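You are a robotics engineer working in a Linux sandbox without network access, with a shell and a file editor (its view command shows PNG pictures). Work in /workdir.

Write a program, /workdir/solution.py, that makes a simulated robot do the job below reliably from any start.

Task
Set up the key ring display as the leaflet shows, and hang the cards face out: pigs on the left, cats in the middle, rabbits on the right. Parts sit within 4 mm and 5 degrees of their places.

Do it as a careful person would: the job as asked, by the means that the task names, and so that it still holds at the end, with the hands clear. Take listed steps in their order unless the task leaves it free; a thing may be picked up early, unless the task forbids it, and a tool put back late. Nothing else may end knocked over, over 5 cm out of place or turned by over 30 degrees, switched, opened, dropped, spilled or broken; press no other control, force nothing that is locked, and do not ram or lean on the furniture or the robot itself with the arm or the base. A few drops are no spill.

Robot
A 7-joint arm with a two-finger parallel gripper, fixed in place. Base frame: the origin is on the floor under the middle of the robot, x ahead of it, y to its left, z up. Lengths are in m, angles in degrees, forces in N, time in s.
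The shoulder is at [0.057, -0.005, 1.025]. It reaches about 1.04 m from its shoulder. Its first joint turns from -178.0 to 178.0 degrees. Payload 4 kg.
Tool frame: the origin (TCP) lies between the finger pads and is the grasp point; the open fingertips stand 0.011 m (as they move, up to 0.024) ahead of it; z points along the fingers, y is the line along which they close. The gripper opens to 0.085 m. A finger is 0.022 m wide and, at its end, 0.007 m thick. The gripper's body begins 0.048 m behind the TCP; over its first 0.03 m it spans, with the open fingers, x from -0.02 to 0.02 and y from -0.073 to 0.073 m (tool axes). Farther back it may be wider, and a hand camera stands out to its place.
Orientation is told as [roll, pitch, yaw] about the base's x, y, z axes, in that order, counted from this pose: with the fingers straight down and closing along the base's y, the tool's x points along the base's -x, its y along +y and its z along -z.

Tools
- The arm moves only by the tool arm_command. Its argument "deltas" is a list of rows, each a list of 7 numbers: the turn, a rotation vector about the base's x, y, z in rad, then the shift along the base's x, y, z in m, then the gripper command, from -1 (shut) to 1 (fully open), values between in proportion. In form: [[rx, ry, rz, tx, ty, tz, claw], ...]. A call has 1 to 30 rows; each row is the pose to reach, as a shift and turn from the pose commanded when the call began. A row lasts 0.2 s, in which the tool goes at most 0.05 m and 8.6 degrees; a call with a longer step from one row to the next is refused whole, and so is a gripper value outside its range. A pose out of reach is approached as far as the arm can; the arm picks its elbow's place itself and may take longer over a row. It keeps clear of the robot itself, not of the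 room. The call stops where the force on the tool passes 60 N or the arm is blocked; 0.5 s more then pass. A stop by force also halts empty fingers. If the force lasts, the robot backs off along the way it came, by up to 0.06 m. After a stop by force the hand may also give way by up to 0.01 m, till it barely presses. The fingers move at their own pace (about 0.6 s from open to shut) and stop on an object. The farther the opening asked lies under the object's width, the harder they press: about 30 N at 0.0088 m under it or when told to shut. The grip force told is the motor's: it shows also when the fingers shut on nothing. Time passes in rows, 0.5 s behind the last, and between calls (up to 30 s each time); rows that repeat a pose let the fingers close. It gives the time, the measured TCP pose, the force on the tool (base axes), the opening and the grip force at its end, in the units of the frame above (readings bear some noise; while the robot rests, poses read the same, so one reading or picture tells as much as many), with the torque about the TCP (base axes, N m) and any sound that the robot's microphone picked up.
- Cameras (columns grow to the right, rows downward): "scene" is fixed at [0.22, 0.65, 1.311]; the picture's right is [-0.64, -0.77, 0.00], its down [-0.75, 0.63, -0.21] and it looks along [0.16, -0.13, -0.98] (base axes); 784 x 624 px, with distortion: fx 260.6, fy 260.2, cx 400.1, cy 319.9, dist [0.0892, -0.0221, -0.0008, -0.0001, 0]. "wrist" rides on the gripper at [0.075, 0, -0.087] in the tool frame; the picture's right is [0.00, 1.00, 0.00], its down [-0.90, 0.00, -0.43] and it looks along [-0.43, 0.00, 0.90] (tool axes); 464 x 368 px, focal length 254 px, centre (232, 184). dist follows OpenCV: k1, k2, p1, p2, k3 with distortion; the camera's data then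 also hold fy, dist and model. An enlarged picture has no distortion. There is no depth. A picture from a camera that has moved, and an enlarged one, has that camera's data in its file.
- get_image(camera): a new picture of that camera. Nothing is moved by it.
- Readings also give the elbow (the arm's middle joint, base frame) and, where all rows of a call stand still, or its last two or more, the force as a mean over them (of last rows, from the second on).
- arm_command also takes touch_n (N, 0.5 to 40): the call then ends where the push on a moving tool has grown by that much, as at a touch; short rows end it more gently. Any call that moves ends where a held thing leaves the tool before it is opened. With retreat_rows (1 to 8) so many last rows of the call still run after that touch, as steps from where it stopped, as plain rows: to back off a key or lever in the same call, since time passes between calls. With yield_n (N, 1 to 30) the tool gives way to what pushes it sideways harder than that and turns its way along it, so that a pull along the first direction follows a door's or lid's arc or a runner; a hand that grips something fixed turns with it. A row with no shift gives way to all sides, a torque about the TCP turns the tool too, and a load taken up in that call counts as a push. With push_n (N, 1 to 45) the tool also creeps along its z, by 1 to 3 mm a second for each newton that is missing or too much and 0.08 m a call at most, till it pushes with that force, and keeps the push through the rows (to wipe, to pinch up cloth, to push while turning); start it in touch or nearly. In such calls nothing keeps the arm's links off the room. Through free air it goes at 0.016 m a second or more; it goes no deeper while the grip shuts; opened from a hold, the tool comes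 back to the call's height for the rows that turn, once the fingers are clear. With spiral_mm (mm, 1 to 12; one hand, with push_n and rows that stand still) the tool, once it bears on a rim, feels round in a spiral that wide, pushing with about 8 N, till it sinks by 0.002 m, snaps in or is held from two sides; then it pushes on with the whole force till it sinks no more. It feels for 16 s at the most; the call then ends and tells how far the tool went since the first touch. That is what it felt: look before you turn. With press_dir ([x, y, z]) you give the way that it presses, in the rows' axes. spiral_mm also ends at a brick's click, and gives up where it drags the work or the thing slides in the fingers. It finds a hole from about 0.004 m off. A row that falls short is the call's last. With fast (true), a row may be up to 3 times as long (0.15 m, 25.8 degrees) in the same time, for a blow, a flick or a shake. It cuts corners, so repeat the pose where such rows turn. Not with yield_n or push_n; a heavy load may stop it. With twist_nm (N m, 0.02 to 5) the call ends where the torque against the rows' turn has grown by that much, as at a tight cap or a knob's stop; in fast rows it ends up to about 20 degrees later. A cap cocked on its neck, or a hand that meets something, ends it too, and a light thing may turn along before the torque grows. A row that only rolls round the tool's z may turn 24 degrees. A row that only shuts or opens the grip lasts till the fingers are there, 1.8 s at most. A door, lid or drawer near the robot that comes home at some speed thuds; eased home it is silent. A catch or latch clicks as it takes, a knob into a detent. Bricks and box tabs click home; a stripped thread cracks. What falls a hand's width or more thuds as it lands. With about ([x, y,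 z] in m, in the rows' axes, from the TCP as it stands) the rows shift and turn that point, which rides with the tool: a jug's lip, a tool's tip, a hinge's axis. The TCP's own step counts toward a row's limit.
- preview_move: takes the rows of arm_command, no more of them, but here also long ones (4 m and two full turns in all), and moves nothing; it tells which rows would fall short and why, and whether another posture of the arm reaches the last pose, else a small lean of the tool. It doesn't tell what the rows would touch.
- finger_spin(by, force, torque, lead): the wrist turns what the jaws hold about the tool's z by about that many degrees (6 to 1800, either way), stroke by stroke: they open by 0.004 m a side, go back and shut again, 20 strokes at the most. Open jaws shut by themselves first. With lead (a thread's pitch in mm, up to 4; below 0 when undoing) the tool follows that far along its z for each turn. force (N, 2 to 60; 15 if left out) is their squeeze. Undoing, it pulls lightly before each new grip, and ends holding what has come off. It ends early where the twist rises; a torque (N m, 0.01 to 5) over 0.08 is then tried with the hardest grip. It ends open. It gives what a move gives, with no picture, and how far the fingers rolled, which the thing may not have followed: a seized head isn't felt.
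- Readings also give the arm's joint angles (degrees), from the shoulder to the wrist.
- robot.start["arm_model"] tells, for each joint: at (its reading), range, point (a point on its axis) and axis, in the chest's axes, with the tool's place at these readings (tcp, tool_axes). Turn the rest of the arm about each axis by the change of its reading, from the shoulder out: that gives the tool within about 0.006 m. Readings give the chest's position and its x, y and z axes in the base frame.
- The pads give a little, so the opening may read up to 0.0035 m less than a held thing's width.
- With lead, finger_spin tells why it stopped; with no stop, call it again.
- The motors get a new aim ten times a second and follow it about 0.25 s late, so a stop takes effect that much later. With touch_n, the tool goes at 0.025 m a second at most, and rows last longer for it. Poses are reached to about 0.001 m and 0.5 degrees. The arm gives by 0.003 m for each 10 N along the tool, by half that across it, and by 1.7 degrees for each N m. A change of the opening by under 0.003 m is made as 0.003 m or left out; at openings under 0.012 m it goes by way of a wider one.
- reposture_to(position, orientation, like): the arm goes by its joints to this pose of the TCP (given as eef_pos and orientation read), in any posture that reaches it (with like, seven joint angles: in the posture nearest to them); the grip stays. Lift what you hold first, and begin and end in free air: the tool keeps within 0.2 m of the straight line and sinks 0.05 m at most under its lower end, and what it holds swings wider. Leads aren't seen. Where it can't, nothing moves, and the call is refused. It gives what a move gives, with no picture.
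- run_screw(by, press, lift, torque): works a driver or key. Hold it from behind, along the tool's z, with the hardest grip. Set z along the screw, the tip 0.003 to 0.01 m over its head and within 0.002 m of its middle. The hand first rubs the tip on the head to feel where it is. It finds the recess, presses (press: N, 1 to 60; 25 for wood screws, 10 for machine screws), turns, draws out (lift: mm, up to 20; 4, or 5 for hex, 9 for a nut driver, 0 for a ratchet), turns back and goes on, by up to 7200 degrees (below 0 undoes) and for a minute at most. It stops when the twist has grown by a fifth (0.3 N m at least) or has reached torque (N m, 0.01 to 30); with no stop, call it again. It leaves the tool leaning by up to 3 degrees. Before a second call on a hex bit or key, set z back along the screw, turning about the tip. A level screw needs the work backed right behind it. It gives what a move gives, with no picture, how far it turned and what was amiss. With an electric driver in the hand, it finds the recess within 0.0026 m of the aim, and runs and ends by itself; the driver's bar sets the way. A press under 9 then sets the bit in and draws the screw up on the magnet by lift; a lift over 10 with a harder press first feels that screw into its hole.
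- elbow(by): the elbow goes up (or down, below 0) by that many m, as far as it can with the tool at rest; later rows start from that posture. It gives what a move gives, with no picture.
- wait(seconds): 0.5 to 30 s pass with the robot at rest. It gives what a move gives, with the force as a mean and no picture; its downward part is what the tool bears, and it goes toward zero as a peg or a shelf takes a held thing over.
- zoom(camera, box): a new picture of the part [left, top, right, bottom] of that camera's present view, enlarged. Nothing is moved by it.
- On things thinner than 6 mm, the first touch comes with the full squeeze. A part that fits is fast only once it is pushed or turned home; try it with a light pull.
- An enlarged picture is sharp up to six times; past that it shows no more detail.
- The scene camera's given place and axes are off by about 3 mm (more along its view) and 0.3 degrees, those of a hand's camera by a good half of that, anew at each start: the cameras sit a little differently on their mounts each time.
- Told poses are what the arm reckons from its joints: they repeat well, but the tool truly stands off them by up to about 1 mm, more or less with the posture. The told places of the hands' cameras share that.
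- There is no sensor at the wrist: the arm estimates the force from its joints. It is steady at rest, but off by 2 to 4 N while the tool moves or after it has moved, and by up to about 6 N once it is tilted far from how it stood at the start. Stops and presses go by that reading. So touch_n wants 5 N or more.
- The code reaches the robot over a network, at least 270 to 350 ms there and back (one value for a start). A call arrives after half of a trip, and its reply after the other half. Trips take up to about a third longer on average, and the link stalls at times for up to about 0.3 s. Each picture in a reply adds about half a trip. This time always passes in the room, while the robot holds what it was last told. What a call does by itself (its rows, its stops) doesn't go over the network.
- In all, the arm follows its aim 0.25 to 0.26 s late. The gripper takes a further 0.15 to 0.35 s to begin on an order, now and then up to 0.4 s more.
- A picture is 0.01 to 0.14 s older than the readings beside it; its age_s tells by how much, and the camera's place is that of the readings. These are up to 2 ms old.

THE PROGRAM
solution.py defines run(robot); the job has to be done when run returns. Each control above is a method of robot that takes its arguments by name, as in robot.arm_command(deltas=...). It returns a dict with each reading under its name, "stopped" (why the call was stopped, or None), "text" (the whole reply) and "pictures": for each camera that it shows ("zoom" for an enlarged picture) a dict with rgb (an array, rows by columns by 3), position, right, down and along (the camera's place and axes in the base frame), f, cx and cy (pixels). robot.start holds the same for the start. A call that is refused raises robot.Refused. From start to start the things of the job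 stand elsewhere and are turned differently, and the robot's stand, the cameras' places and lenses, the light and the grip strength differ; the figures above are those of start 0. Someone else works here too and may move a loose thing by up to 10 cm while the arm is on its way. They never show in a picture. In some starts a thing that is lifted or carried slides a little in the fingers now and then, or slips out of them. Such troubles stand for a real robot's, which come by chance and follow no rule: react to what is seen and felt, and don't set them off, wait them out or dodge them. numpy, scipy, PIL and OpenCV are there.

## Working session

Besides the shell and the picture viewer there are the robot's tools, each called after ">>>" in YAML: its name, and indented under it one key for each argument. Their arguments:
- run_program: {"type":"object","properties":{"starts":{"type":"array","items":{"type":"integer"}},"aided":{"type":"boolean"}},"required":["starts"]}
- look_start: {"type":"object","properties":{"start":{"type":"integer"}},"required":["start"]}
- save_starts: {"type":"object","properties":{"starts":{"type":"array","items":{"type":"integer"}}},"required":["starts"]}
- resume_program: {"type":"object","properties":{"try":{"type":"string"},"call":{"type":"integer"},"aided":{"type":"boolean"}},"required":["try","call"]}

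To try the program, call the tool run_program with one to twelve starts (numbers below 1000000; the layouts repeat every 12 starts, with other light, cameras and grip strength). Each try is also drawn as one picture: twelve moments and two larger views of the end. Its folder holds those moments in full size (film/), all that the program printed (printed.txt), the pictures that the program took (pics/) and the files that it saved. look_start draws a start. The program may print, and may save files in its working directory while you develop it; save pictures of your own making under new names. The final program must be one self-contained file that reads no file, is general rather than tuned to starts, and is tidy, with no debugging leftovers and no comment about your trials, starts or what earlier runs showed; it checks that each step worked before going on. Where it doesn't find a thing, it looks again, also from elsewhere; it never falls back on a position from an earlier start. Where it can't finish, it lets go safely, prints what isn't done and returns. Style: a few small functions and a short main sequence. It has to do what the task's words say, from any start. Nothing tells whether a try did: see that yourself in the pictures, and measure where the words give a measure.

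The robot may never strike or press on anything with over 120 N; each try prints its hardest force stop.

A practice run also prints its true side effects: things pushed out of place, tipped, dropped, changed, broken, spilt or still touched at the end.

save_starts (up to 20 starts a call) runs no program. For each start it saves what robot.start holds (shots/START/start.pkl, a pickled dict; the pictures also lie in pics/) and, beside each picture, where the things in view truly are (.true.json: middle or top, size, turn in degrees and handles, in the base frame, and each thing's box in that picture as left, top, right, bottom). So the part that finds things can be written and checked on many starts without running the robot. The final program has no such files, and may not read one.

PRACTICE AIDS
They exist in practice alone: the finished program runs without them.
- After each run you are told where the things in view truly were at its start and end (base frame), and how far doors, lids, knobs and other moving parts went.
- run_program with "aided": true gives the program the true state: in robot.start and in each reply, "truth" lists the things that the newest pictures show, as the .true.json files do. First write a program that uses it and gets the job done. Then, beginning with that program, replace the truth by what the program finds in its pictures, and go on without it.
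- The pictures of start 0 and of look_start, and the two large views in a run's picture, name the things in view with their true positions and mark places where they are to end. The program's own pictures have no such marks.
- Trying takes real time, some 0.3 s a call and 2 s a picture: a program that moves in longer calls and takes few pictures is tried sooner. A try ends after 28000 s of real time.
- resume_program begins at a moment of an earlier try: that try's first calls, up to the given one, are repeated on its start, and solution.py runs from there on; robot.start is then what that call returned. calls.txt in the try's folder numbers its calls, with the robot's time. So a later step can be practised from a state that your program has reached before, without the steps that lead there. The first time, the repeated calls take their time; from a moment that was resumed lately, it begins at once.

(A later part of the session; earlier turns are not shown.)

```bash
cd /workdir && cat src/j_look.py src/l_job.py
```

```text
# ---------------------------------------------------------------- looking

UNKNOWN = np.array([box(1000, 500, (0, 110)), box(1300, (200, 450), (0, 280))])
DISPLAY_FRONT = products(at(x=np.arange(-120, 121, 60)), at(z=np.arange(0, 241, 60)), at(y=-50))
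PEG_TIP = np.array([((2.4, y, 25), Z) for y in (-1.5, -0.5, 0.5, 1.5)]
                   + [((0, 3.94 * s, z), s * Y) for s in (-1, 1) for z in (13, 17, 21)])


def surface_of(thing, most=60):
    """Some points on a thing, and the normals times areas that go with them."""
    spots = thing.kind.shape.spots
    spots = spots[rng.permutation(len(spots))[:most]]
    return apply(thing.pose, spots[:, 0]), spots[:, 1] @ thing.pose[:3, :3].T


def lettering(header, view):
    """How much the view looks like the text "little charms", upright on the front of a header at this pose."""
    x, z = np.meshgrid(np.arange(-80, 80.1, 1), np.arange(-20, 20.1, 1))
    points = np.stack([x, np.full(x.shape, -7.5), z], -1).reshape(-1, 3) * MM
    seen = view.sees(HEADER.shape, header, points).reshape(x.shape)
    letters, ascenders, gap = np.abs(z) < 6, np.abs(z - 10.5) < 2, (np.abs(z) < 6) & (np.abs(x + 16) < 4)
    if seen[letters].mean() < 0.4 or unit(origin(header) - view.eye) @ header[:3, 1] < 0.25:
        return 0
    light = view.features[2].take(view.project(header[None], points)[1][0]).reshape(x.shape)
    ink = seen & (light > np.percentile(light[seen], 35) + 0.25)

    def inked(zone):
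        return ink[zone].sum() / max(seen[zone].sum(), 1)

    upright = 2 * (inked(ascenders) - inked(ascenders[::-1, ::-1])) - inked(gap) + inked(gap[::-1, ::-1])
    return inked(letters) + upright - 3 * max(inked(z > 15), inked(z < -15)) - 0.05


def legibility(kind, T, view):
    """How clearly the view shows the marks of a part at this pose: 0 where they would be out of sight."""
    if kind is HEADER:
        return lettering(T, view)
    *_, share, strength, length = edge_misses(MARKS[kind][1], T, view, 0.6 * MM)
    return length @ (strength * np.exp(-share ** 2) - 0.3) / (length.sum() + 30)


class Lookout:
    """Keeps what is known of the bench up to date, with the hand's camera."""

    def __init__(self, arm):
        self.arm, self.camera, self.bench, self.surveys = arm, HandCamera(arm), Bench(AHEAD), 0

    def obstacles(self):
        return self.bench.obstacles(self.arm.held)

    def close_up(self, thing, points=None):
        return self.camera.close_up(thing.corners if points is None else points, self.bench.boxes(thing, part="screens"))

    def best_views(self, tools, points, areas, least_room):
        """Those of these tool poses from which a surface shows, the best first."""
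        arm, screens = self.arm, self.bench.boxes(self.arm.held, part="screens")
        worth = -0.1 * efforts(tools[:, None], self.obstacles())[1].min(1) - np.array([0.3, 0.001]) @ apart(tools, arm.tool)
        room = clearance(tools[:, None] @ arm.boxes(), np.concatenate([self.obstacles(), STAND]))
        possible = np.isfinite(worth) & (room >= least_room)
        sight = np.array([self.camera.sight(tool, points, areas, np.concatenate([screens, tool @ arm.screens()]))
                          for tool in tools[possible]])
        order = np.argsort(-worth[possible] - sight / sight.max(initial=0.01))
        return tools[possible][order[sight[order] > 0.03]]

    def visit(self, points, areas, unlike=(), count=400):
        """Go to where a surface shows well, from another side than in any views given. Gives whether there is such a place."""
        ways = unit(unit(rng.normal(size=(count, 3)) * [1, 1, 0]) - Z * np.tan(rng.uniform(0.5, 1.5, (count, 1))))
        distances = np.maximum(1.3 * np.ptp(points, axis=0).max(), 0.17) + rng.uniform(0, 0.12, (count, 1))
        tools = self.camera.aimed(points.mean(0), ways, distances, rng.normal(size=(count, 3)))
        for view in unlike:
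            tools = tools[unit(origin(tools @ self.camera.lens) - points.mean(0)) @ unit(view.eye - points.mean(0)) < 0.85]
        return any(self.arm.reach(tool, self.obstacles()) for tool in self.best_views(tools, points, areas, 0.03)[:5])

    def examine(self, thing):
        """Look for a thing anew in close views from two sides, however it may lie. Where it isn't there after all,
        it is struck off. Gives whether it is kept."""
        bench, kind, views = self.bench, thing.kind, []
        for _ in range(2):
            if self.visit(*surface_of(thing), views):
                views.append(self.close_up(thing, np.concatenate(thing.corners + CORNERS[:, None] * 0.015)))
        if not views:
            return True
        bench.things.remove(thing)
        for other in bench.things:
            account_for(other, views)
        found = [Thing(kind, T) for tilt in tilts(kind) if (T := bench.search(kind, views, tilt, thing.pose[None])) is not None]
        credits = [bench.credit(other, views) for other in found]
        if max(credits, default=0) > 0:
            thing.pose, thing.doubtful = found[np.argmax(credits)].pose, kind in MARKS
            bench.things.append(thing)
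        return thing in bench.things

    def gather(self, views):
        """Add the missing things that the views show and a close look bears out."""
        for _ in range(3):
            if all([self.examine(thing) for thing in self.bench.seek(views) if thing.kind in GRIPS]):
                break

    def sight(self, thing, views, mm):
        """Add a close view of a thing from here to the views, and set its pose by them. Gives how far it has moved,
        or inf where it had to be looked for anew."""
        views.append(self.close_up(thing))
        with suppress(Trouble):
            moved = refit(thing, views, mm)
            if agreement(thing.kind, thing.pose, views[-1:])[0] > 0.45 and self.bench.bears(thing):
                return moved
        views.clear()
        if not self.examine(thing):
            raise Trouble(f"the {thing.kind.shape.name} has been moved")
        return np.inf

    def inspect(self, thing, mm):
        """Look closely at a thing from where it shows well."""
        self.visit(*surface_of(thing))
        self.sight(thing, [], mm)

    def read(self, thing):
        """Look at the two sides of a part that may bear its marks till they show, to tell which way round it is."""
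        kind, views, (points, areas) = thing.kind, [], surface_of(thing, 999)
        normal = thing.pose[:3, :3] @ MARKS[kind][0]
        for side in sorted((normal, -normal), key=lambda side: side @ (origin(thing.pose) - SHOULDER)):
            on_side = unit(areas) @ side > 0.9
            if thing.doubtful and self.visit(points[on_side], areas[on_side]) and self.sight(thing, views, 3) < np.inf:
                scores = np.array([[legibility(kind, T, view) for view in views] for T in thing.pose @ kind.alike])
                best = scores.sum(1).argmax()
                thing.pose, thing.doubtful = thing.pose @ kind.alike[best], scores[best, -1] < 0.3

    def check_store(self, thing):
        """Take a round thing that stands in its holder to be where the holder is seen to have it: being large, the
        holder shows better how far off it is. Gives whether the thing is such a one."""
        place = place_of(self.bench, thing)
        if place.base is not PEG_BLOCK:
            return False
        refit(self.bench.one(PEG_BLOCK), [self.close_up(self.bench.one(PEG_BLOCK))], 3)
        thing.pose = located(self.bench, place.drawn).turned_like(thing.pose)
        return True

    def check_hold(self):
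        """See how the held thing sits in the fingers. Gives how far that has changed."""
        arm, thing = self.arm, self.arm.held
        close = HANDLING[thing.kind].doubt * np.repeat([np.radians(1), MM], 3)
        spreads = [close, np.append(close[:3] * [1, 5, 1], [4 * MM, close[4], 4 * MM]),
                   np.append(np.minimum(30 * close[:3], [0.05, 0.17, 0.05]), [0.01, MM, 0.01])]
        sight = origin(thing.pose) - origin(arm.tool @ self.camera.lens)
        axes = facing(sight, np.cross(arm.tool[:3, 1], sight))[:3, :3]
        moved = track(thing, thing.kind, [self.close_up(thing)], spreads, axes, HANDLING[thing.kind].share)
        arm.take(thing)
        return moved

    def peek(self, holder, point, out, count=200):
        """Shift the hand till it has a good view of a mouth from another side, and take that view."""
        across = facing(out, X + 0.3 * Y + 0.1 * Z, origin(holder.pose @ shift(point)))
        ring = origin(across @ SPINS[::2] @ at(x=13, z=1))
        steps = np.clip(rng.normal(size=(count, 6)), -1.3, 1.3) * rng.uniform(0.3, 1, (count, 1)) * np.repeat([0.22, 0.05], 3)
        ways = nudged(self.arm.tool, steps[:, None] * np.linspace([0], [1], 11))
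        room = clearance((ways[:, 1:, None] @ self.arm.boxes()).reshape(count, -1, 4, 4), self.obstacles(), 9 * MM)
        rays = unit(origin(ways[:, [0, -1]] @ self.camera.lens) - origin(across))
        parallax = norm(rays[:, 0] - rays[:, 1], axis=1) * (room > 8 * MM)
        tools = ways[parallax > min(0.2, 0.4 * parallax.max()), -1]
        for tool in self.best_views(tools, ring, np.tile(out, (len(ring), 1)), 8 * MM) if len(tools) else []:
            if np.abs(reaching(tool, self.arm.joints) - self.arm.joints).max() < 25:
                self.arm.line(tool)
                break
        return self.close_up(holder, apply(across, CORNERS * [0.04, 0.04, 0]))

    def follow(self, point, mm=2.5):
        """See from here where the display stands. Where it tips, it is taken to have shifted as it has at the point."""
        parts, whole = self.bench.display()
        local = inv(whole.pose) @ shift(point)
        views = [self.camera.close_up(whole.corners, self.bench.boxes(*parts, part="screens"))]
        with suppress(Hidden):
            track(whole, in_sight(whole, views), views, [slack(whole.kind, mm) * k for k in (1, 2, 4)], enough=0.6)
            self.bench.stand(shift(origin(whole.pose @ local) - origin(level(whole.pose) @ local)) @ level(whole.pose))

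    def follow_place(self, place):
        """Move a place in the display along with the display."""
        if place.drawn in STEPS:
            self.follow(origin(place.pose))
            place.pose = located(self.bench, place.drawn).pose

    def check_mouths(self, place):
        """Look at the mouths of a place from two sides, and move the place to where they are."""
        start = self.arm.tool
        self.follow_place(place)
        for holder, point in place.mouths:
            views = [self.close_up(holder), self.peek(holder, point, place.out)]
            self.arm.go(start)
            with suppress(Trouble if holder.kind is POST else Hidden):
                refit(holder, views, 1.3)
            place.pose = located(self.bench, place.drawn).pose

    def gauge(self, peg, place):
        """Find a peg in the display by its dark tip. Gives how far it is out of its hole, or None if the tip is hidden."""
        peg.pose = place.rest
        view = self.close_up(peg)
        tip, outward = np.swapaxes(PEG_TIP @ facing(Z, -origin(inv(peg.pose) @ view.camera))[:3, :3].T, 0, 1)
        if not view.project(place.pose @ sagging(np.array([0, 3.0])), (tip + 1.5 * outward) * MM)[2].all():
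            return None
        out, aside = np.reshape(np.meshgrid(np.arange(-0.6, 7, 0.2), np.arange(-6, 6.1, 0.5)), (2, -1))
        poses = place.pose @ sagging(out, aside)
        scores = darkness(view, poses, tip, outward)
        FITLOG(PEG, peg.pose, poses[scores.argmax()], [view], np.array([scores.max(), out[scores.argmax()]]), True, peg.pose[:3, :3])
        if scores.max() < 0.15:
            raise Trouble("a peg is not in its hole")
        peg.pose = poses[scores.argmax()]
        return out[scores.argmax()] * MM

    def looseness(self, steps):
        """How far the pegs of these steps are out of their holes, as far as three places show them."""
        outs = dict.fromkeys(steps)
        for _ in range(3):
            unseen = [step for step in steps if outs[step] is None]
            if unseen:
                tips = np.array([located(self.bench, step).rest @ at(z=25) for step in unseen])
                self.visit(origin(tips), unit(tips[:, :3, 1] + tips[:, :3, 2]))
                self.follow(origin(tips).mean(0))
                outs.update({step: self.gauge(self.bench.placed[step], located(self.bench, step)) for step in unseen})
        return {step: out or 0 for step, out in outs.items()}

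    def check_seat(self, thing, place):
        """See that a thing which has been let go at a place has stayed there."""
        thing.pose = landing(thing.kind, place.pose)
        if not place.mouths:
            self.inspect(thing, 6)
            return
        self.follow_place(place)
        thing.pose = place.rest
        if thing.kind is PEG and place.drawn in STEPS:
            self.gauge(thing, place)
            return
        refit(thing, [self.close_up(thing)], 2)
        if not place.has(thing):
            raise Trouble(f"the {thing.kind.shape.name} does not sit right")

    def overlook(self, middle):
        """Go to where the bench shows round so many mm right of its middle, each time a little differently.
        Gives whether there is a way."""
        spread = np.linspace(0.5 * min(self.surveys, 1), 1.5, 40)
        a, b, up, yaw, tilt = rng.normal(size=(5, 40)) * np.array([[40], [50], [15], [25], [8]]) * spread
        eyes = self.bench.frame @ at(middle + a, b - 110, 480 + up) @ turn(Z, 90 + yaw) @ turn(Y, tilt - 30) @ turn(X, 180)
        tools, obstacles = eyes @ shift(-origin(self.camera.lens)), np.concatenate([self.obstacles(), self.bench.frame @ UNKNOWN])
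        return any(self.arm.reach(tool, obstacles) for tool in tools[efforts(tools[:, None])[1].min(1) < 2][:8])

    def find_board(self):
        """Find the kit's board with the scene camera, or else with the hand's."""
        frame = board_frame(self.arm.robot.get_image(camera="scene")["pictures"]["scene"])
        for middle in (0, 150, -150):
            if frame is None and self.overlook(middle):
                frame = board_frame(self.camera.wide_picture())
        if frame is None:
            raise Trouble("the kit is not to be seen")
        self.bench.frame = level(frame)

    def survey(self):
        """Take pictures of the whole bench, and of the display from its front."""
        arm, bench = self.arm, self.bench
        if not arm.held:
            arm.fingers(OPEN)
        pictures = [self.camera.wide_picture() for middle in (380, 80, -250) if self.overlook(middle)]
        if not pictures:
            raise Trouble("the arm found no way to look at the bench")
        if self.camera.white is None:
            self.camera.calibrate(white_of([picture["rgb"] for picture in pictures]))
        if len(bench.placed) > 3:
            front = bench.placed[STEPS[0]].pose @ DISPLAY_FRONT
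            if self.visit(origin(front), -front[:, :3, 1]):
                pictures.append(self.camera.wide_picture())
        self.surveys += 1
        return [self.camera.view(picture, arm.screens()) for picture in pictures]

    def confirm(self, thing, views):
        """Whether a known thing is still where it was, as far as the views can tell."""
        for view in views:
            view.screen(self.bench.boxes(thing, self.arm.held, part="screens"))
        trial = replace(thing)
        try:
            return (agreement(thing.kind, thing.pose, views)[2] < 0.02
                    or refit(trial, views, 2) < 5 * MM and slid(thing.kind, trial.pose, views) is trial.pose)
        except Trouble as trouble:
            return isinstance(trouble, Hidden)

    def still_there(self, step):
        """Whether a close look shows the part of a step in the display."""
        part = self.bench.placed[step]
        for _ in range(2):
            try:
                self.visit(*surface_of(part))
                self.check_seat(part, located(self.bench, step))
                return True
            except Trouble:
                part.pose = located(self.bench, step).rest
        return False

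    def check_display(self, views):
        """Find the display again, and strike off the parts that have left it: any that holds no later one, and
        that the views don't bear out."""
        bench, (parts, whole) = self.bench, self.bench.display()
        for view in views:
            view.screen(bench.boxes(*parts, self.arm.held, part="screens"))
        starts = [whole.pose] * 2
        if agreement(whole.kind, whole.pose, views)[0] < 0.5:
            starts += [T for T in [bench.search(PLINTH, views) for _ in range(3)] if T is not None]
        found = fit(whole.kind, starts, views, slack(whole.kind, 4))
        bench.stand(level(whole.pose if found is None else found))
        for step in reversed(STEPS[1:]):
            if step in bench.placed and not any(earlier is step for later in bench.placed for earlier, _ in later.mouths):
                part = bench.placed[step]
                for view in views:
                    view.screen(bench.boxes(part, self.arm.held, part="screens"))
                edges, colour, share = agreement(part.kind, part.pose, views)
                if not (min(edges, colour) > 0.6 and share > 0.05 or self.still_there(step)):
                    bench.things.remove(bench.placed.pop(step))

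    def verify(self, things):
        """Strike off those of these things that a close look does not bear out."""
        for thing in things:
            with suppress(Trouble):
                self.inspect(thing, 3)

    def recall(self, views):
        """Go through the known things that the views don't bear out, or that were left in the display unchecked. A
        part gets a close look; what parts may cover stays where it was, unless it shows clearly elsewhere."""
        bench = self.bench
        for thing in bench.loose(KINDS):
            if thing is self.arm.held or place_of(bench, thing).drawn not in STEPS and self.confirm(thing, views):
                continue
            if thing.kind in GRIPS:
                self.verify([thing])
            elif (found := bench.search(thing.kind, views, FLUSH, thing.pose[None])) is not None:
                if agreement(thing.kind, found, views)[0] > agreement(thing.kind, thing.pose, views)[0] + 0.15:
                    thing.pose = found

    def take_stock(self, views):
        """Keep the things that are still there, and find the others: first where they belong, then anywhere."""
        bench = self.bench
        self.recall(views)
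        known, bench.things = bench.things, []
        for view in views:
            view.screen(NO_BOXES)
        for thing in known:
            bench.add(thing, views * (thing is not self.arm.held))
        for spread, kind in itertools.product((leeway(0.1, 1, 4, 2), leeway(0.1, 3, 10, 6)), PACKING):
            bench.find(kind, bench.homes(kind), views, spread)
        bench.seek(views, PACKING)
        bench.reframe()
        self.arm.brink = bench.frame @ at(y=-110)
        for kind in (HEADER, PANEL, POST, PEG, *CARDS, FINIAL):
            bench.find(kind, bench.homes(kind), views, leeway(2 if kind in CARDS else 1, 1, 2, 1))
        for kind in bench.missing():
            if bench.placed and kind in GRIPS:
                bench.find(kind, np.array([place.rest for place in places_for(bench, kind, STEPS)]), views, slack(kind, 3))
        self.verify([thing for thing in bench.loose(GRIPS) if known and thing not in known])
        self.gather(views)

    def rummage(self, views):
        """Look for what is missing in the patches of the bench that the views show worst, the largest first."""
        bench, points = self.bench, self.bench.floor_points()
        unseen = 1 / (1 + sum(view.project(EYE[None], points)[2][0] for view in views)) ** 3
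        near = norm(points[:, None] - points, axis=2) < 0.12
        for _ in range(4):
            patch = near[(near @ unseen).argmax()]
            if bench.missing() and self.visit(points[patch], unseen[patch, None] * Z):
                view = self.camera.view(self.camera.wide_picture(), self.arm.screens())
                for thing in bench.things:
                    account_for(thing, [view])
                self.gather([view])
            unseen[patch] *= 0.01

    def look_over(self):
        """Find all things on the bench, from more places if need be, and see which steps are done."""
        bench = self.bench
        if not bench.things:
            self.find_board()
        views = self.survey()
        if len(bench.placed) == 1:
            bench.placed.clear()
        if bench.placed:
            self.check_display(views)
        self.take_stock(views)
        bench.placed[STEPS[0]] = bench.one(PLINTH)
        if bench.missing() and bench.one(LEAFLET):
            self.rummage(views)
        for step in STEPS[1:]:
            for thing in bench.all(step.kind):
                if thing not in (self.arm.held, *bench.placed.values()) and located(bench, step).has(thing):
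                    bench.placed.setdefault(step, thing)
        bench.stand(level(bench.one(PLINTH).pose))


# ---------------------------------------------------------------- setting the plinth

WALL = 29.3 * MM
WALL_GRIPS = products(at(np.array([-110, 110]), 42.8), facing(-Z, X), HALF_TURNS[::3], shift(-Z * fingertip(WALL)))


def plinth_goal(bench):
    """Between the holders, facing the robot, where the hand gets at the display from the front and from above."""
    return bench.frame @ at(0, origin(inv(bench.frame) @ shift(SHOULDER))[1] / MM + 545, 15)


def drag_ways(bench, count=300):
    """Ways to slide the plinth to its goal, the best first: four poses each, and the loose things that are in the way."""
    plinth = bench.one(PLINTH)
    start = level(plinth.pose)
    whole = step_between(start, plinth_goal(bench)) * [0, 0, 1, 1, 1, 0]
    knots = whole * np.sort(np.append(rng.uniform(0, 1, (count, 2)), [[0, 1]] * count, 1))[..., None]
    knots[:, 1:3] += rng.normal(size=(count, 2, 6)) * rng.uniform(0, 1, (count, 1, 1)) * [0, 0, 0.5, 0.06, 0.08, 0]
    ways = nudged(start, np.linspace(knots[:, :-1], knots[:, 1:], 20, axis=2).reshape(count, -1, 6))
    bodies, others = ways @ PLINTH.shape.boxes[0], [thing for thing in bench.things if thing is not plinth]
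    room = np.array([clearance(bodies, thing.boxes) for thing in others]).T
    hit = room < np.array([min(0.012, clearance(bodies[:1, :1], thing.boxes)[0] - MM) for thing in others])
    cost = np.abs(np.diff(knots, axis=1)).sum(1) @ [0, 0, 0.3, 1, 1, 0] + 8 * (0.03 - np.maximum(room, 0.012)).sum(1)
    cost += hit @ [1 if thing.kind in GRIPS else 100 for thing in others]
    overhang = np.abs(origin(inv(bench.frame) @ ways)[..., 1])
    cost += 100 * (overhang.max(1) > np.maximum(overhang[:, 0] + MM, 0.14))
    return [(nudged(start, knots[k]), list(itertools.compress(others, hit[k]))) for k in np.argsort(cost) if cost[k] < 100]


def drag_plan(bench):
    """The best way for the plinth that the arm can follow: its poses, the grip, and what has to be cleared away first."""
    for knots, in_the_way in drag_ways(bench)[:40]:
        way = np.concatenate([knots[:1]] + [straight(A, B, 8 * MM, 3) for A, B in zip(knots, knots[1:])])
        tools = way[None, ::3] @ WALL_GRIPS[:, None]
        room = clearance((tools[:, :, None] @ hand_boxes(WALL + 0.012)).reshape(len(tools), -1, 4, 4),
                         bench.boxes(bench.one(PLINTH), *in_the_way))
        cost = efforts(tools)[1].min(1) + np.where(room > 4 * MM, 30 * (0.03 - room), np.inf)
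        if cost.min() < 3:
            return way, WALL_GRIPS[cost.argmin()], in_the_way
    raise Trouble("there is no way for the plinth")


def drag(hands, way, grip):
    """Slide the plinth along a way by the back wall of one of its sockets."""
    arm, eyes, plinth = hands.arm, hands.eyes, hands.bench.one(PLINTH)
    arm.fingers(WALL + 0.012)
    arm.travel(way[0] @ grip @ at(z=-70), eyes.obstacles(), way[::6] @ grip)
    eyes.sight(plinth, [], 3)
    if apart(plinth.pose, way[0])[0] > 8 * MM:
        return
    tools = level(plinth.pose) @ inv(way[0]) @ way @ grip
    arm.go(tools[0] @ at(z=-25))
    hands.width = WALL + 5 * MM
    if arm.feel(tools[0], -Z, 4 * MM) and hands.grasp(plinth, Grip(grip, WALL, 0)):
        arm.follow(tools[1:], touch_n=20)
    hands.withdraw(PLINTH)
    eyes.inspect(plinth, 8)


def set_plinth(hands):
    """Slide the bare plinth to where the display is to stand."""
    bench = hands.bench
    for _ in range(8):
        distance, angle = apart(level(bench.one(PLINTH).pose), plinth_goal(bench))
        if distance < 0.012 and angle < 4:
            return
        way, grip, in_the_way = drag_plan(bench)
        zone = np.concatenate([way[::4] @ box(310, 145, 60), [way[-1] @ box(340, (-100, 90), 60)]])
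        if not in_the_way:
            drag(hands, way, grip)
        elif not (any(hands.park(thing, zone) for thing in in_the_way) or any(map(hands.shove, in_the_way))):
            raise Trouble("the plinth's way can't be cleared")
    raise Trouble("the plinth does not get to its place")


# ---------------------------------------------------------------- the job

def back_off(hands):
    """After a trouble: take the hand into free air, put down what it holds, and forget what has been lost."""
    arm, bench = hands.arm, hands.bench
    for put_down in (hands.park, hands.set_down, hands.set_down):
        with suppress(Trouble, arm.robot.Refused):
            bench.things = [thing for thing in bench.things if not thing.lost]
            if (outside := arm.clear_of(arm.tool, hands.eyes.obstacles())) is not arm.tool:
                arm.line(outside, 4 * MM, touch_n=15)
            if arm.held:
                put_down(arm.held)


def undone(bench):
    return [step for step in STEPS if step not in bench.placed]


def run(robot):
    hands = Handler(Lookout(Arm(robot)))
    for _ in range(25):
        try:
            hands.eyes.look_over()
            if not undone(hands.bench):
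                print("The display is set up.")
                return
            if len(hands.bench.placed) == 1:
                set_plinth(hands)
            for step in undone(hands.bench):
                hands.carry_out(step)
                hands.firm_pegs()
        except (Trouble, robot.Refused) as trouble:
            print("Trouble:", trouble)
            back_off(hands)
    print("Not done:", ", ".join(step.kind.shape.name for step in undone(hands.bench)))
```

```bash
cd /workdir && cat src/i_plan.py
```

```text
# ---------------------------------------------------------------- places

@dataclass(eq=False)
class Place:
    """A pose for a part: the way out of it, how deep the part is in, the mouths (holder, point) it goes into, how it
    sags once let go, and how far it may drop. As drawn, it is told in the axes of its base, and a holder is the place
    of an earlier part."""
    kind: Kind
    pose: np.ndarray
    out: np.ndarray = field(default_factory=Z.copy)
    depth: float = 0.0
    mouths: list = field(default_factory=list)
    base: Kind = PLINTH
    drawn: "Place" = None
    risk: float = 0.0
    sag: np.ndarray = field(default_factory=EYE.copy)
    drop: float = 0.0

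    @property
    def rest(self):
        return self.pose @ self.sag

    def points(self):
        return np.array([origin(holder.pose @ shift(point)) for holder, point in self.mouths])

    def way(self, *gaps):
        """Poses of the part when it is out of the mouth by these gaps."""
        return shift((self.depth + np.array(gaps))[:, None] * self.out) @ self.pose

    def turned_like(self, T):
        """Of the poses that are the same as this one, the nearest to T."""
        poses = self.pose @ self.kind.same
        return poses[apart(poses, T)[1].argmin()]

    def has(self, thing, roughly=False):
        distance, angle = (8 * MM, 15) if roughly or self.kind in CARDS else (5 * MM, 9)
        off, askew = apart(self.rest @ self.kind.same, thing.pose)
        return thing.kind is self.kind and ((off < distance) & (askew < angle + 7.5 * (len(self.kind.same) > 1))).any()


def sagging(out=0.0, aside=0.0):
    """How a peg lies in its hole: the lower the more mm it is out, and so many degrees aside."""
    return at(y=-0.4, z=-13) @ turn(X, 6 + 1.5 * out) @ turn(Y, aside) @ at(z=13 + out)


def leaflet_steps():
    """The parts' places on the plinth in the leaflet's order; a mouth names the step that set its holder."""
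    steps = [Place(PLINTH, EYE)]
    posts = [Place(POST, at(s * 110, 12.5, 102) @ turn(Z, 90 + 90 * s), Z, 24 * MM, [(steps[0], (s * 110, 12.5, 15))])
             for s in (-1, 1)]
    grooves = [(post, (s * 103, 12.5, 213)) for s, post in zip((-1, 1), posts)]
    panels = [Place(PANEL, at(0, 12.5, foot + 42), Z, (213 - foot) * MM, grooves) for foot in (15, 99)]
    steps += [*posts, *panels, Place(HEADER, at(0, 12.5, 209), Z, 30 * MM, grooves)]
    steps += [Place(FINIAL, at(s * 114.5, 12.5, 225.8), Z, 8.2 * MM, [(post, (s * 114.5, 12.5, 213))])
              for s, post in zip((-1, 1), posts)]
    for panel, height in zip(panels, (85, 169)):
        holes = at(np.array(COLUMNS), 5, height) @ turn(X, 78)
        pegs = [Place(PEG, hole @ at(z=13), hole[:3, 2], 12 * MM, [(panel, origin(hole) / MM)], sag=sagging()) for hole in holes]
        tips = [peg.rest @ at(z=25) @ turn(X, -4.7) for peg in pegs]
        steps += pegs + [Place(kind, shift(origin(tip @ at(z=-21))) @ turn(X, 3) @ at(z=-26.3), tip[:3, 2], 22.8 * MM,
                               [(peg, origin(tip) / MM)], sag=at(z=-1)) for kind, peg, tip in zip(CARDS, pegs, tips)]
    return steps


def slots(kind):
    """The places for a kind of part in its holder. A board that fills its slot's length is hard to get back in."""
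    holder, poses, depth = SLOTS[kind]
    top = origin(holder.shape.boxes[0])[2] * 2
    return [Place(kind, T, Z, depth * MM, [(Place(holder, EYE), (origin(T) * [1, 1, 0] + top * Z) / MM)], holder,
                  risk=3 if holder is RACK and T[2, 2] > 0.9 else 0.3) for T in poses]


SPOTS = products(at(x=np.arange(-400, 401, 25)), at(y=np.arange(-130, 131, 26)))
STEPS = leaflet_steps()
FIRST_CARDS = [step for step in STEPS if step.kind in CARDS][:len(CARDS)]
STORES = [place for kind in SLOTS for place in slots(kind)]


def located(bench, drawn):
    """A drawn place as its base now stands, moved to where its mouths have been seen."""
    base = level(bench.one(drawn.base).pose)
    place = replace(drawn, pose=base @ drawn.pose, out=base[:3, :3] @ drawn.out, mouths=[], drawn=drawn)
    holders = [bench.placed.get(earlier) if earlier.mouths else bench.one(earlier.kind) for earlier, _ in drawn.mouths]
    if holders and None not in holders:
        points = np.array([point for _, point in drawn.mouths]) * MM
        place.mouths = [(holder, origin(inv(earlier.rest) @ shift(point)))
                        for holder, (earlier, _), point in zip(holders, drawn.mouths, points)]
        seen, points = place.points(), apply(base, points)
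        twist = turn(Z, heading(seen[-1] - seen[0]) - heading(points[-1] - points[0]))
        place.pose = shift(seen.mean(0)) @ twist @ shift(-points.mean(0)) @ place.pose
    return place


def places_for(bench, kind, drawn):
    return [located(bench, place) for place in drawn if place.kind is kind and bench.all(place.base)]


def place_of(bench, thing):
    """Where a thing is, and how it comes out of there."""
    for place in places_for(bench, thing.kind, STEPS[1:] + STORES):
        sunk = (origin(thing.pose) - origin(place.pose)) @ place.out
        if -0.01 < sunk < place.depth and any(Place(thing.kind, shift(sunk * place.out) @ place.pose @ T).has(thing, True)
                                              for T in thing.kind.alike):
            upright = thing.pose[:3, :3] @ np.round(place.out @ thing.pose[:3, :3])
            return replace(place, pose=thing.pose, out=upright if place.out[2] > 0.9 else place.out, depth=place.depth - sunk)
    lifts = np.arange(25) * 0.01
    clear = clearance(shift(lifts[:, None] * Z)[:, None] @ thing.boxes, bench.boxes(thing)) > -3 * MM
    return Place(thing.kind, thing.pose, depth=lifts[clear.argmax()])


def topples(kind, T):
    """Whether a thing that is let go on the board at this pose falls over: a card that leans back sinks onto its back."""
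    return kind in CARDS and -0.9 < T[2, 1] < -0.2


def landing(kind, T, share=1.0):
    """Where a thing that is let go on the board comes to lie, or is after that share of its way there."""
    if not topples(kind, T):
        return T
    foot = T @ at(z=-38 * np.sign(T[2, 2]))
    return nudged(foot, share * step_between(foot, facing(np.cross(Z, T[:3, 0]), T[:3, 0], origin(foot)))) @ inv(foot) @ T


def rests(bench, thing, shunned=NO_BOXES):
    """Free places where a thing can be put down for a while: in its holder, or on the board."""
    shunned = np.concatenate([shunned, [shift(origin(tool)) @ box(40, 40, (-100, 0)) for tool in bench.failures[-2:]] or NO_BOXES])
    kind, others = thing.kind, np.concatenate([bench.boxes(thing), shunned])
    places = [place for place in places_for(bench, kind, STORES * (kind not in CARDS))
              if clearance(place.pose @ kind.shape.boxes[None],
                           np.concatenate([bench.boxes(thing, place.mouths[0][0]), shunned]))[0] > 4 * MM]
    spots = bench.frame @ SPOTS
    for (lie, risk), yaw in itertools.product(RESTING[kind], range(0, 360, 90)):
        lie = shift(-Z * lowest(kind.shape, lie)) @ turn(Z, yaw) @ lie
        bodies = (spots @ landing(kind, lie))[:, None] @ kind.shape.boxes
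        on_board = within(bench.frame @ box(870, 320, 2000), apply(bodies[:, 0], CORNERS)).all(1)
        room = clearance(bodies, others, 0.06) * on_board
        worth = room + (room > 0.012) - 0.1 * np.abs(norm((origin(spots) - SHOULDER)[:, :2], axis=1) - 0.5)
        worth += 0.3 * np.minimum(origin(SPOTS)[:, 1] + 0.08, 0)
        places += [Place(kind, spots[k] @ lie, risk=risk) for k in [worth.argmax()] if room[k] > 0.012]
    return places


# ---------------------------------------------------------------- grips

PLAY = 7 * MM
REGRIP = 1.0


@dataclass(eq=False)
class Grip:
    """A tool pose in a part's axes, the part's width between the fingers, and how poor a hold that is."""
    pose: np.ndarray
    width: float
    flaw: float


def grips(kind, width, closing, pinches, bite, flaw=0.0, lever=0.0, step=15, past=None):
    """Grips across a part from all round the closing axis, with the fingertips bite mm past each pinch point, or
    with their leading corner past mm behind the part's xz plane. A pinch far off the middle is poorer by lever."""
    across = facing(np.roll(closing, 1), np.roll(closing, 2)) @ HALF_TURNS[[0] if len(kind.same) > 1 else [0, 3]]
    found = []
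    for pinch, way in itertools.product(pinches, products(turn(closing, np.arange(0.0, 360, step)), across)):
        T = at(*pinch) @ way @ shift(Z * (bite * MM - fingertip(width * MM)))
        if past is not None:
            T = at(y=np.sign(way[1, 2] + 1e-6) * (past - 11 * abs(way[1, 0]))) @ T
        found.append(T)
    room = clearance(np.array(found)[:, None] @ hand_boxes(width * MM)[4:], kind.shape.boxes)
    return [Grip(T, width * MM, flaw + lever * norm(origin(T @ shift(Z * 0.012)))) for T, free in zip(found, room) if free > 0]


def along(axis, values, base=(0, 0, 0)):
    return [np.array(base) + axis * value for value in values]


def card_grips(kind):
    return (grips(kind, 46, X, along(Z, (-22, -8, 6, 20)), 0, 0.8, 5, past=1.4)
            + grips(kind, 46, X, along(Z, (-22, -8, 6, 20)), 0, 0.3, 5, past=4.5)
            + grips(kind, 46, X, along(Z, (-20, -5, 10, 22)), 0, 0.0, 5, past=8)
            + grips(kind, 76, Z, along(X, (-8, 8)), 0, 2.0, past=1.4) + grips(kind, 76, Z, along(X, (-8, 8)), 0, 1.5, past=5)
            + grips(kind, 2.3, Y, along(X, (-12, 0, 12), 28 * Z), 4, 1.0, step=30))


GRIPS = {
    POST: (grips(POST, 30, Y, along(Z, (-90, -45, 0, 25, 50, 75, 95)), 8, 0, 12)
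           + grips(POST, 30, X, along(Z, (-90, 0, 50, 95)), 8, 1, 12)),
    PANEL: (grips(PANEL, 15, Y, along(X, range(-60, 61, 15), 28 * Z), 6, 0, 12, step=10)
            + grips(PANEL, 15, Y, itertools.product((-84, 84), [0], (-22, 22)), 6, 1.5, 12)
            + grips(PANEL, 84, Z, along(X, range(-60, 61, 30)), 0, 4, 12, past=5)),
    HEADER: (grips(HEADER, 15, Y, [(x, 0, z) for x in range(-75, 76, 25) for z in (-12, 12)], 6, 0, 12)
             + grips(HEADER, 52, Z, along(X, range(-90, 91, 30)), 0, 0.5, 12, past=6)
             + grips(HEADER, 52, Z, along(X, range(-60, 61, 30)), 0, 1.5, 12, past=2.5)),
    FINIAL: (grips(FINIAL, 21.2, Y, [(0, 0, 0)], 6) + grips(FINIAL, 21.2, Y, [(0, 0, 3)], 6.5, 0.4)
             + grips(FINIAL, 35.2, Z, along(X, (-5, 0, 5), -3.4 * Z), 7, 4, step=360)),
    PEG: (grips(PEG, 8, Y, along(Z, [17]), 1) + grips(PEG, 8, Y, along(Z, (0, 13)), 4, 3)
          + grips(PEG, 50, Z, along(X, (-8, 0, 8)), 3.5, 6, step=360)),
    **{kind: card_grips(kind) for kind in CARDS}}
# How a part may be put down on the board, and how risky that is.
RESTING = {POST: [(turn(Y, -90), 0), (EYE, 0.3)], FINIAL: [(FINIAL.lies[1], 1.5)], PEG: [(FRONT, 1.5)],
           PANEL: [(EYE, 1)], HEADER: [(EYE, 0.3), (turn(Y, 90), 1), (turn(Y, -90), 1)],
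           **{kind: list(zip(turn(X, np.array([104, -90, -18, -162])), (0.5, 0, 0.3, 0.5))) for kind in CARDS}}


@dataclass
class Handling:
    """How many mm under its width a thing is gripped and past its seat it is pressed, by how many mm the empty hand
    draws back and the thing is lifted out, and how far a look may correct its pose in the fingers (degrees about, and
    mm along: the way across the line of sight, the fingers' closing line, and the line of sight) as long as so large
    a share of its outline is borne out."""
    squeeze: float = 9
    press: float = 3
    back: float = 70
    lift: float = 40
    doubt: tuple = (0.3, 0.4, 0.3, 1, 0.4, 1)
    share: float = 0.78


HANDLING = {PLINTH: Handling(), POST: Handling(), PANEL: Handling(), HEADER: Handling(),
            FINIAL: Handling(6, 2.5, doubt=(0.1, 0.05, 0.1, 0.8, 0.3, 0.15), share=0.59),
            PEG: Handling(doubt=(0.3, 0.4, 0.3, 0.8, 0.3, 0.15)),
            **{kind: Handling(5, 0.3, 45, 26, (3, 0.4, 3, 1, 0.4, 1), 0.85) for kind in CARDS}}


def hand_way(place, tools):
    """For tool poses at a place: those with the empty hand drawn back, and those with the part lifted out."""
    handling = HANDLING[place.kind]
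    back = tools[:, None] @ at(z=-handling.back * np.array([0, 0.2, 0.5, 1]))
    return back, place.way(0.01, handling.lift * MM) @ inv(place.pose) @ tools[:, None]


@dataclass
class Options:
    """For each grip, its tool poses at a place; for each of those, the arm's postures and their costs (inf: not possible)."""
    tools: np.ndarray
    joints: np.ndarray
    costs: np.ndarray

    def best(self, near=None, with_rests=False):
        """For each grip the least cost, and its tool pose and posture. Swinging from the postures near costs too, but
        less than a regrip where there are rests, lest a thing be put back for ever to spare the swing."""
        swings = 0 if near is None else swing(self.joints, np.reshape(near, (-1, 1, 1, 7)))
        costs = self.costs + (0.9 * REGRIP * np.tanh(swings / REGRIP) if with_rests else swings)
        pick = np.arange(len(costs)), *np.unravel_index(costs.reshape(len(costs), -1).argmin(1), costs.shape[1:])
        return costs[pick], self.tools[pick[:2]], self.joints[pick]


def hand_costs(bench, thing, place, tools, widths, placing):
    """How near the hand comes to other things with these tool poses at a place, as a cost (inf: it doesn't fit)."""
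    sunk = min(clearance(place.pose @ place.kind.shape.boxes[None], bench.ground())[0], 0) - place.drop
    ground, others = np.concatenate([shift(Z * sunk) @ bench.ground(), bench.frame @ WALLS, STAND]), bench.boxes(thing)
    fall = landing(place.kind, place.pose, np.linspace([0], [1], 7)) if placing and topples(place.kind, place.pose) else NO_BOXES
    around, cost = np.concatenate([others, products(fall, place.kind.shape.boxes)]), np.zeros(len(tools))
    for width in np.unique(widths):
        these = np.flatnonzero(widths == width)
        back, lifted = hand_way(place, tools[these])
        for poses, opening, boxes, least in ((back[:, :1], width, ground, -1.2 * MM), (back, width + PLAY, around, 0.8 * MM),
                                             (lifted, width, others, 2 * MM), (back[:, :1], width + PLAY, ground, -1.2 * MM)):
            left = np.isfinite(cost[these])
            bodies = poses[left][:, :, None] @ hand_boxes(opening)
            room = clearance(bodies.reshape(-1, poses.shape[1] * bodies.shape[2], 4, 4), boxes, 6 * MM)
            cost[these[left]] += np.where(room < least, np.inf, (6 * MM - room) * (80 if boxes is ground else 150))
    return cost


def blocked(bench, thing, place):
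    """Whether a loose thing lies in the way to a place in the display."""
    bodies = products(place.way(0.01, -place.depth / 2, -place.depth), place.kind.shape.boxes)
    return place.drawn in STEPS and clearance(bodies[None], bench.boxes(thing, *bench.placed.values()))[0] < MM


def options(bench, camera, thing, place, choices, placing):
    """The ways of using each grip at a place. At the end of the reach a board may be taken with a lean of the
    hand, which it follows as the fingers close."""
    leans = np.array([0.0, -8, 8] if place.kind in (PANEL, HEADER) and not placing else [0.0])
    tools = products(place.pose, place.kind.same)[None, :, None] @ np.array([grip.pose for grip in choices])[:, None, None]
    tools = (tools @ at(z=10) @ turn(X, leans) @ at(z=-10)).reshape(-1, 4, 4)
    widths, cost = np.repeat([[grip.width, grip.flaw / 2] for grip in choices], len(tools) // len(choices), 0).T
    cost += np.resize((10 if place.mouths else 2) * (leans != 0), len(cost))
    possible = (norm(origin(tools @ shift(-HAND * Z)) - SHOULDER, axis=1) < 0.731) & (tools[:, 2, 2] < 0.1)
    these = np.flatnonzero(possible & (not placing or not blocked(bench, thing, place)))
    cost[these] += hand_costs(bench, thing, place, tools[these], widths[these], placing)
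    these = these[np.isfinite(cost[these])]
    for failure in bench.failures * bool(len(these)):
        distance, angle = apart(tools[these], failure)
        cost[these] += 1.5 * (distance < 0.015) * (angle < 18)
    joints, strain = np.zeros((len(tools), 2 * len(SWIVELS), 7)), np.full((len(tools), 2 * len(SWIVELS)), np.inf)
    if len(these):
        ends = np.concatenate([way[:, [-1, 0]] for way in hand_way(place, tools[these])], 1)
        joints[these], strain[these] = efforts(ends, bench.obstacles(thing))
    if placing and place.mouths:
        screens = bench.boxes(thing, part="screens")
        for k in np.flatnonzero(np.isfinite(strain).any(1)):
            cost[k] += blindness(camera, place, tools[k], widths[k], screens)
    return Options(*(table.reshape(len(choices), -1, *table.shape[1:]) for table in (tools, joints, cost[:, None] + strain)))


def blindness(camera, place, tool, width, screens):
    """How poorly the camera will see the mouths of a place, and the end of the part that goes in."""
    mouths = place.points()
    lifted = place.way(0.015)[0] @ inv(place.pose) @ tool
    eye, ends = origin(lifted @ camera.lens), mouths + 0.015 * place.out
    slant = np.degrees(np.arccos(unit(eye - mouths) @ place.out))
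    outside = (np.abs(camera.pixels(lifted, mouths) - camera.size / 2) > camera.size / 2 - 15).any(1)
    covered = hidden(eye, ends, lifted @ hand_screens(width)) | hidden(eye, mouths + 2 * MM * place.out, screens)
    return (2 * outside + covered + 0.04 * np.maximum(np.abs(slant - 45) - 15, 0)).mean()


def stages(bench, camera, thing, goals, between):
    """The cost of going on from each place (the goals first); and for each grip that of going on with it, the
    arm's posture at the next place, and whether that is a goal."""
    def best_at(place):
        return options(bench, camera, thing, place, GRIPS[thing.kind], True).best()[::2]

    arriving, postures = map(np.array, zip(*[best_at(place) for place in goals + between]))
    leaving = np.array([best_at(Place(thing.kind, landing(thing.kind, place.pose)))[0] if topples(thing.kind, place.pose) else costs
                        for place, costs in zip(goals + between, arriving)])
    risks = np.array([place.risk for place in goals + between])
    further = risks + np.repeat([0, np.inf], [len(goals), len(between)])
    for _ in range(3):
        onward = (arriving + further[:, None]).min(0)
        further[len(goals):] = (risks + REGRIP + (leaving + onward).min(1))[len(goals):]
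    onward = arriving + further[:, None]
    best = onward.argmin(0)
    return further, onward.min(0), postures[best, np.arange(len(best))], best < len(goals)
```

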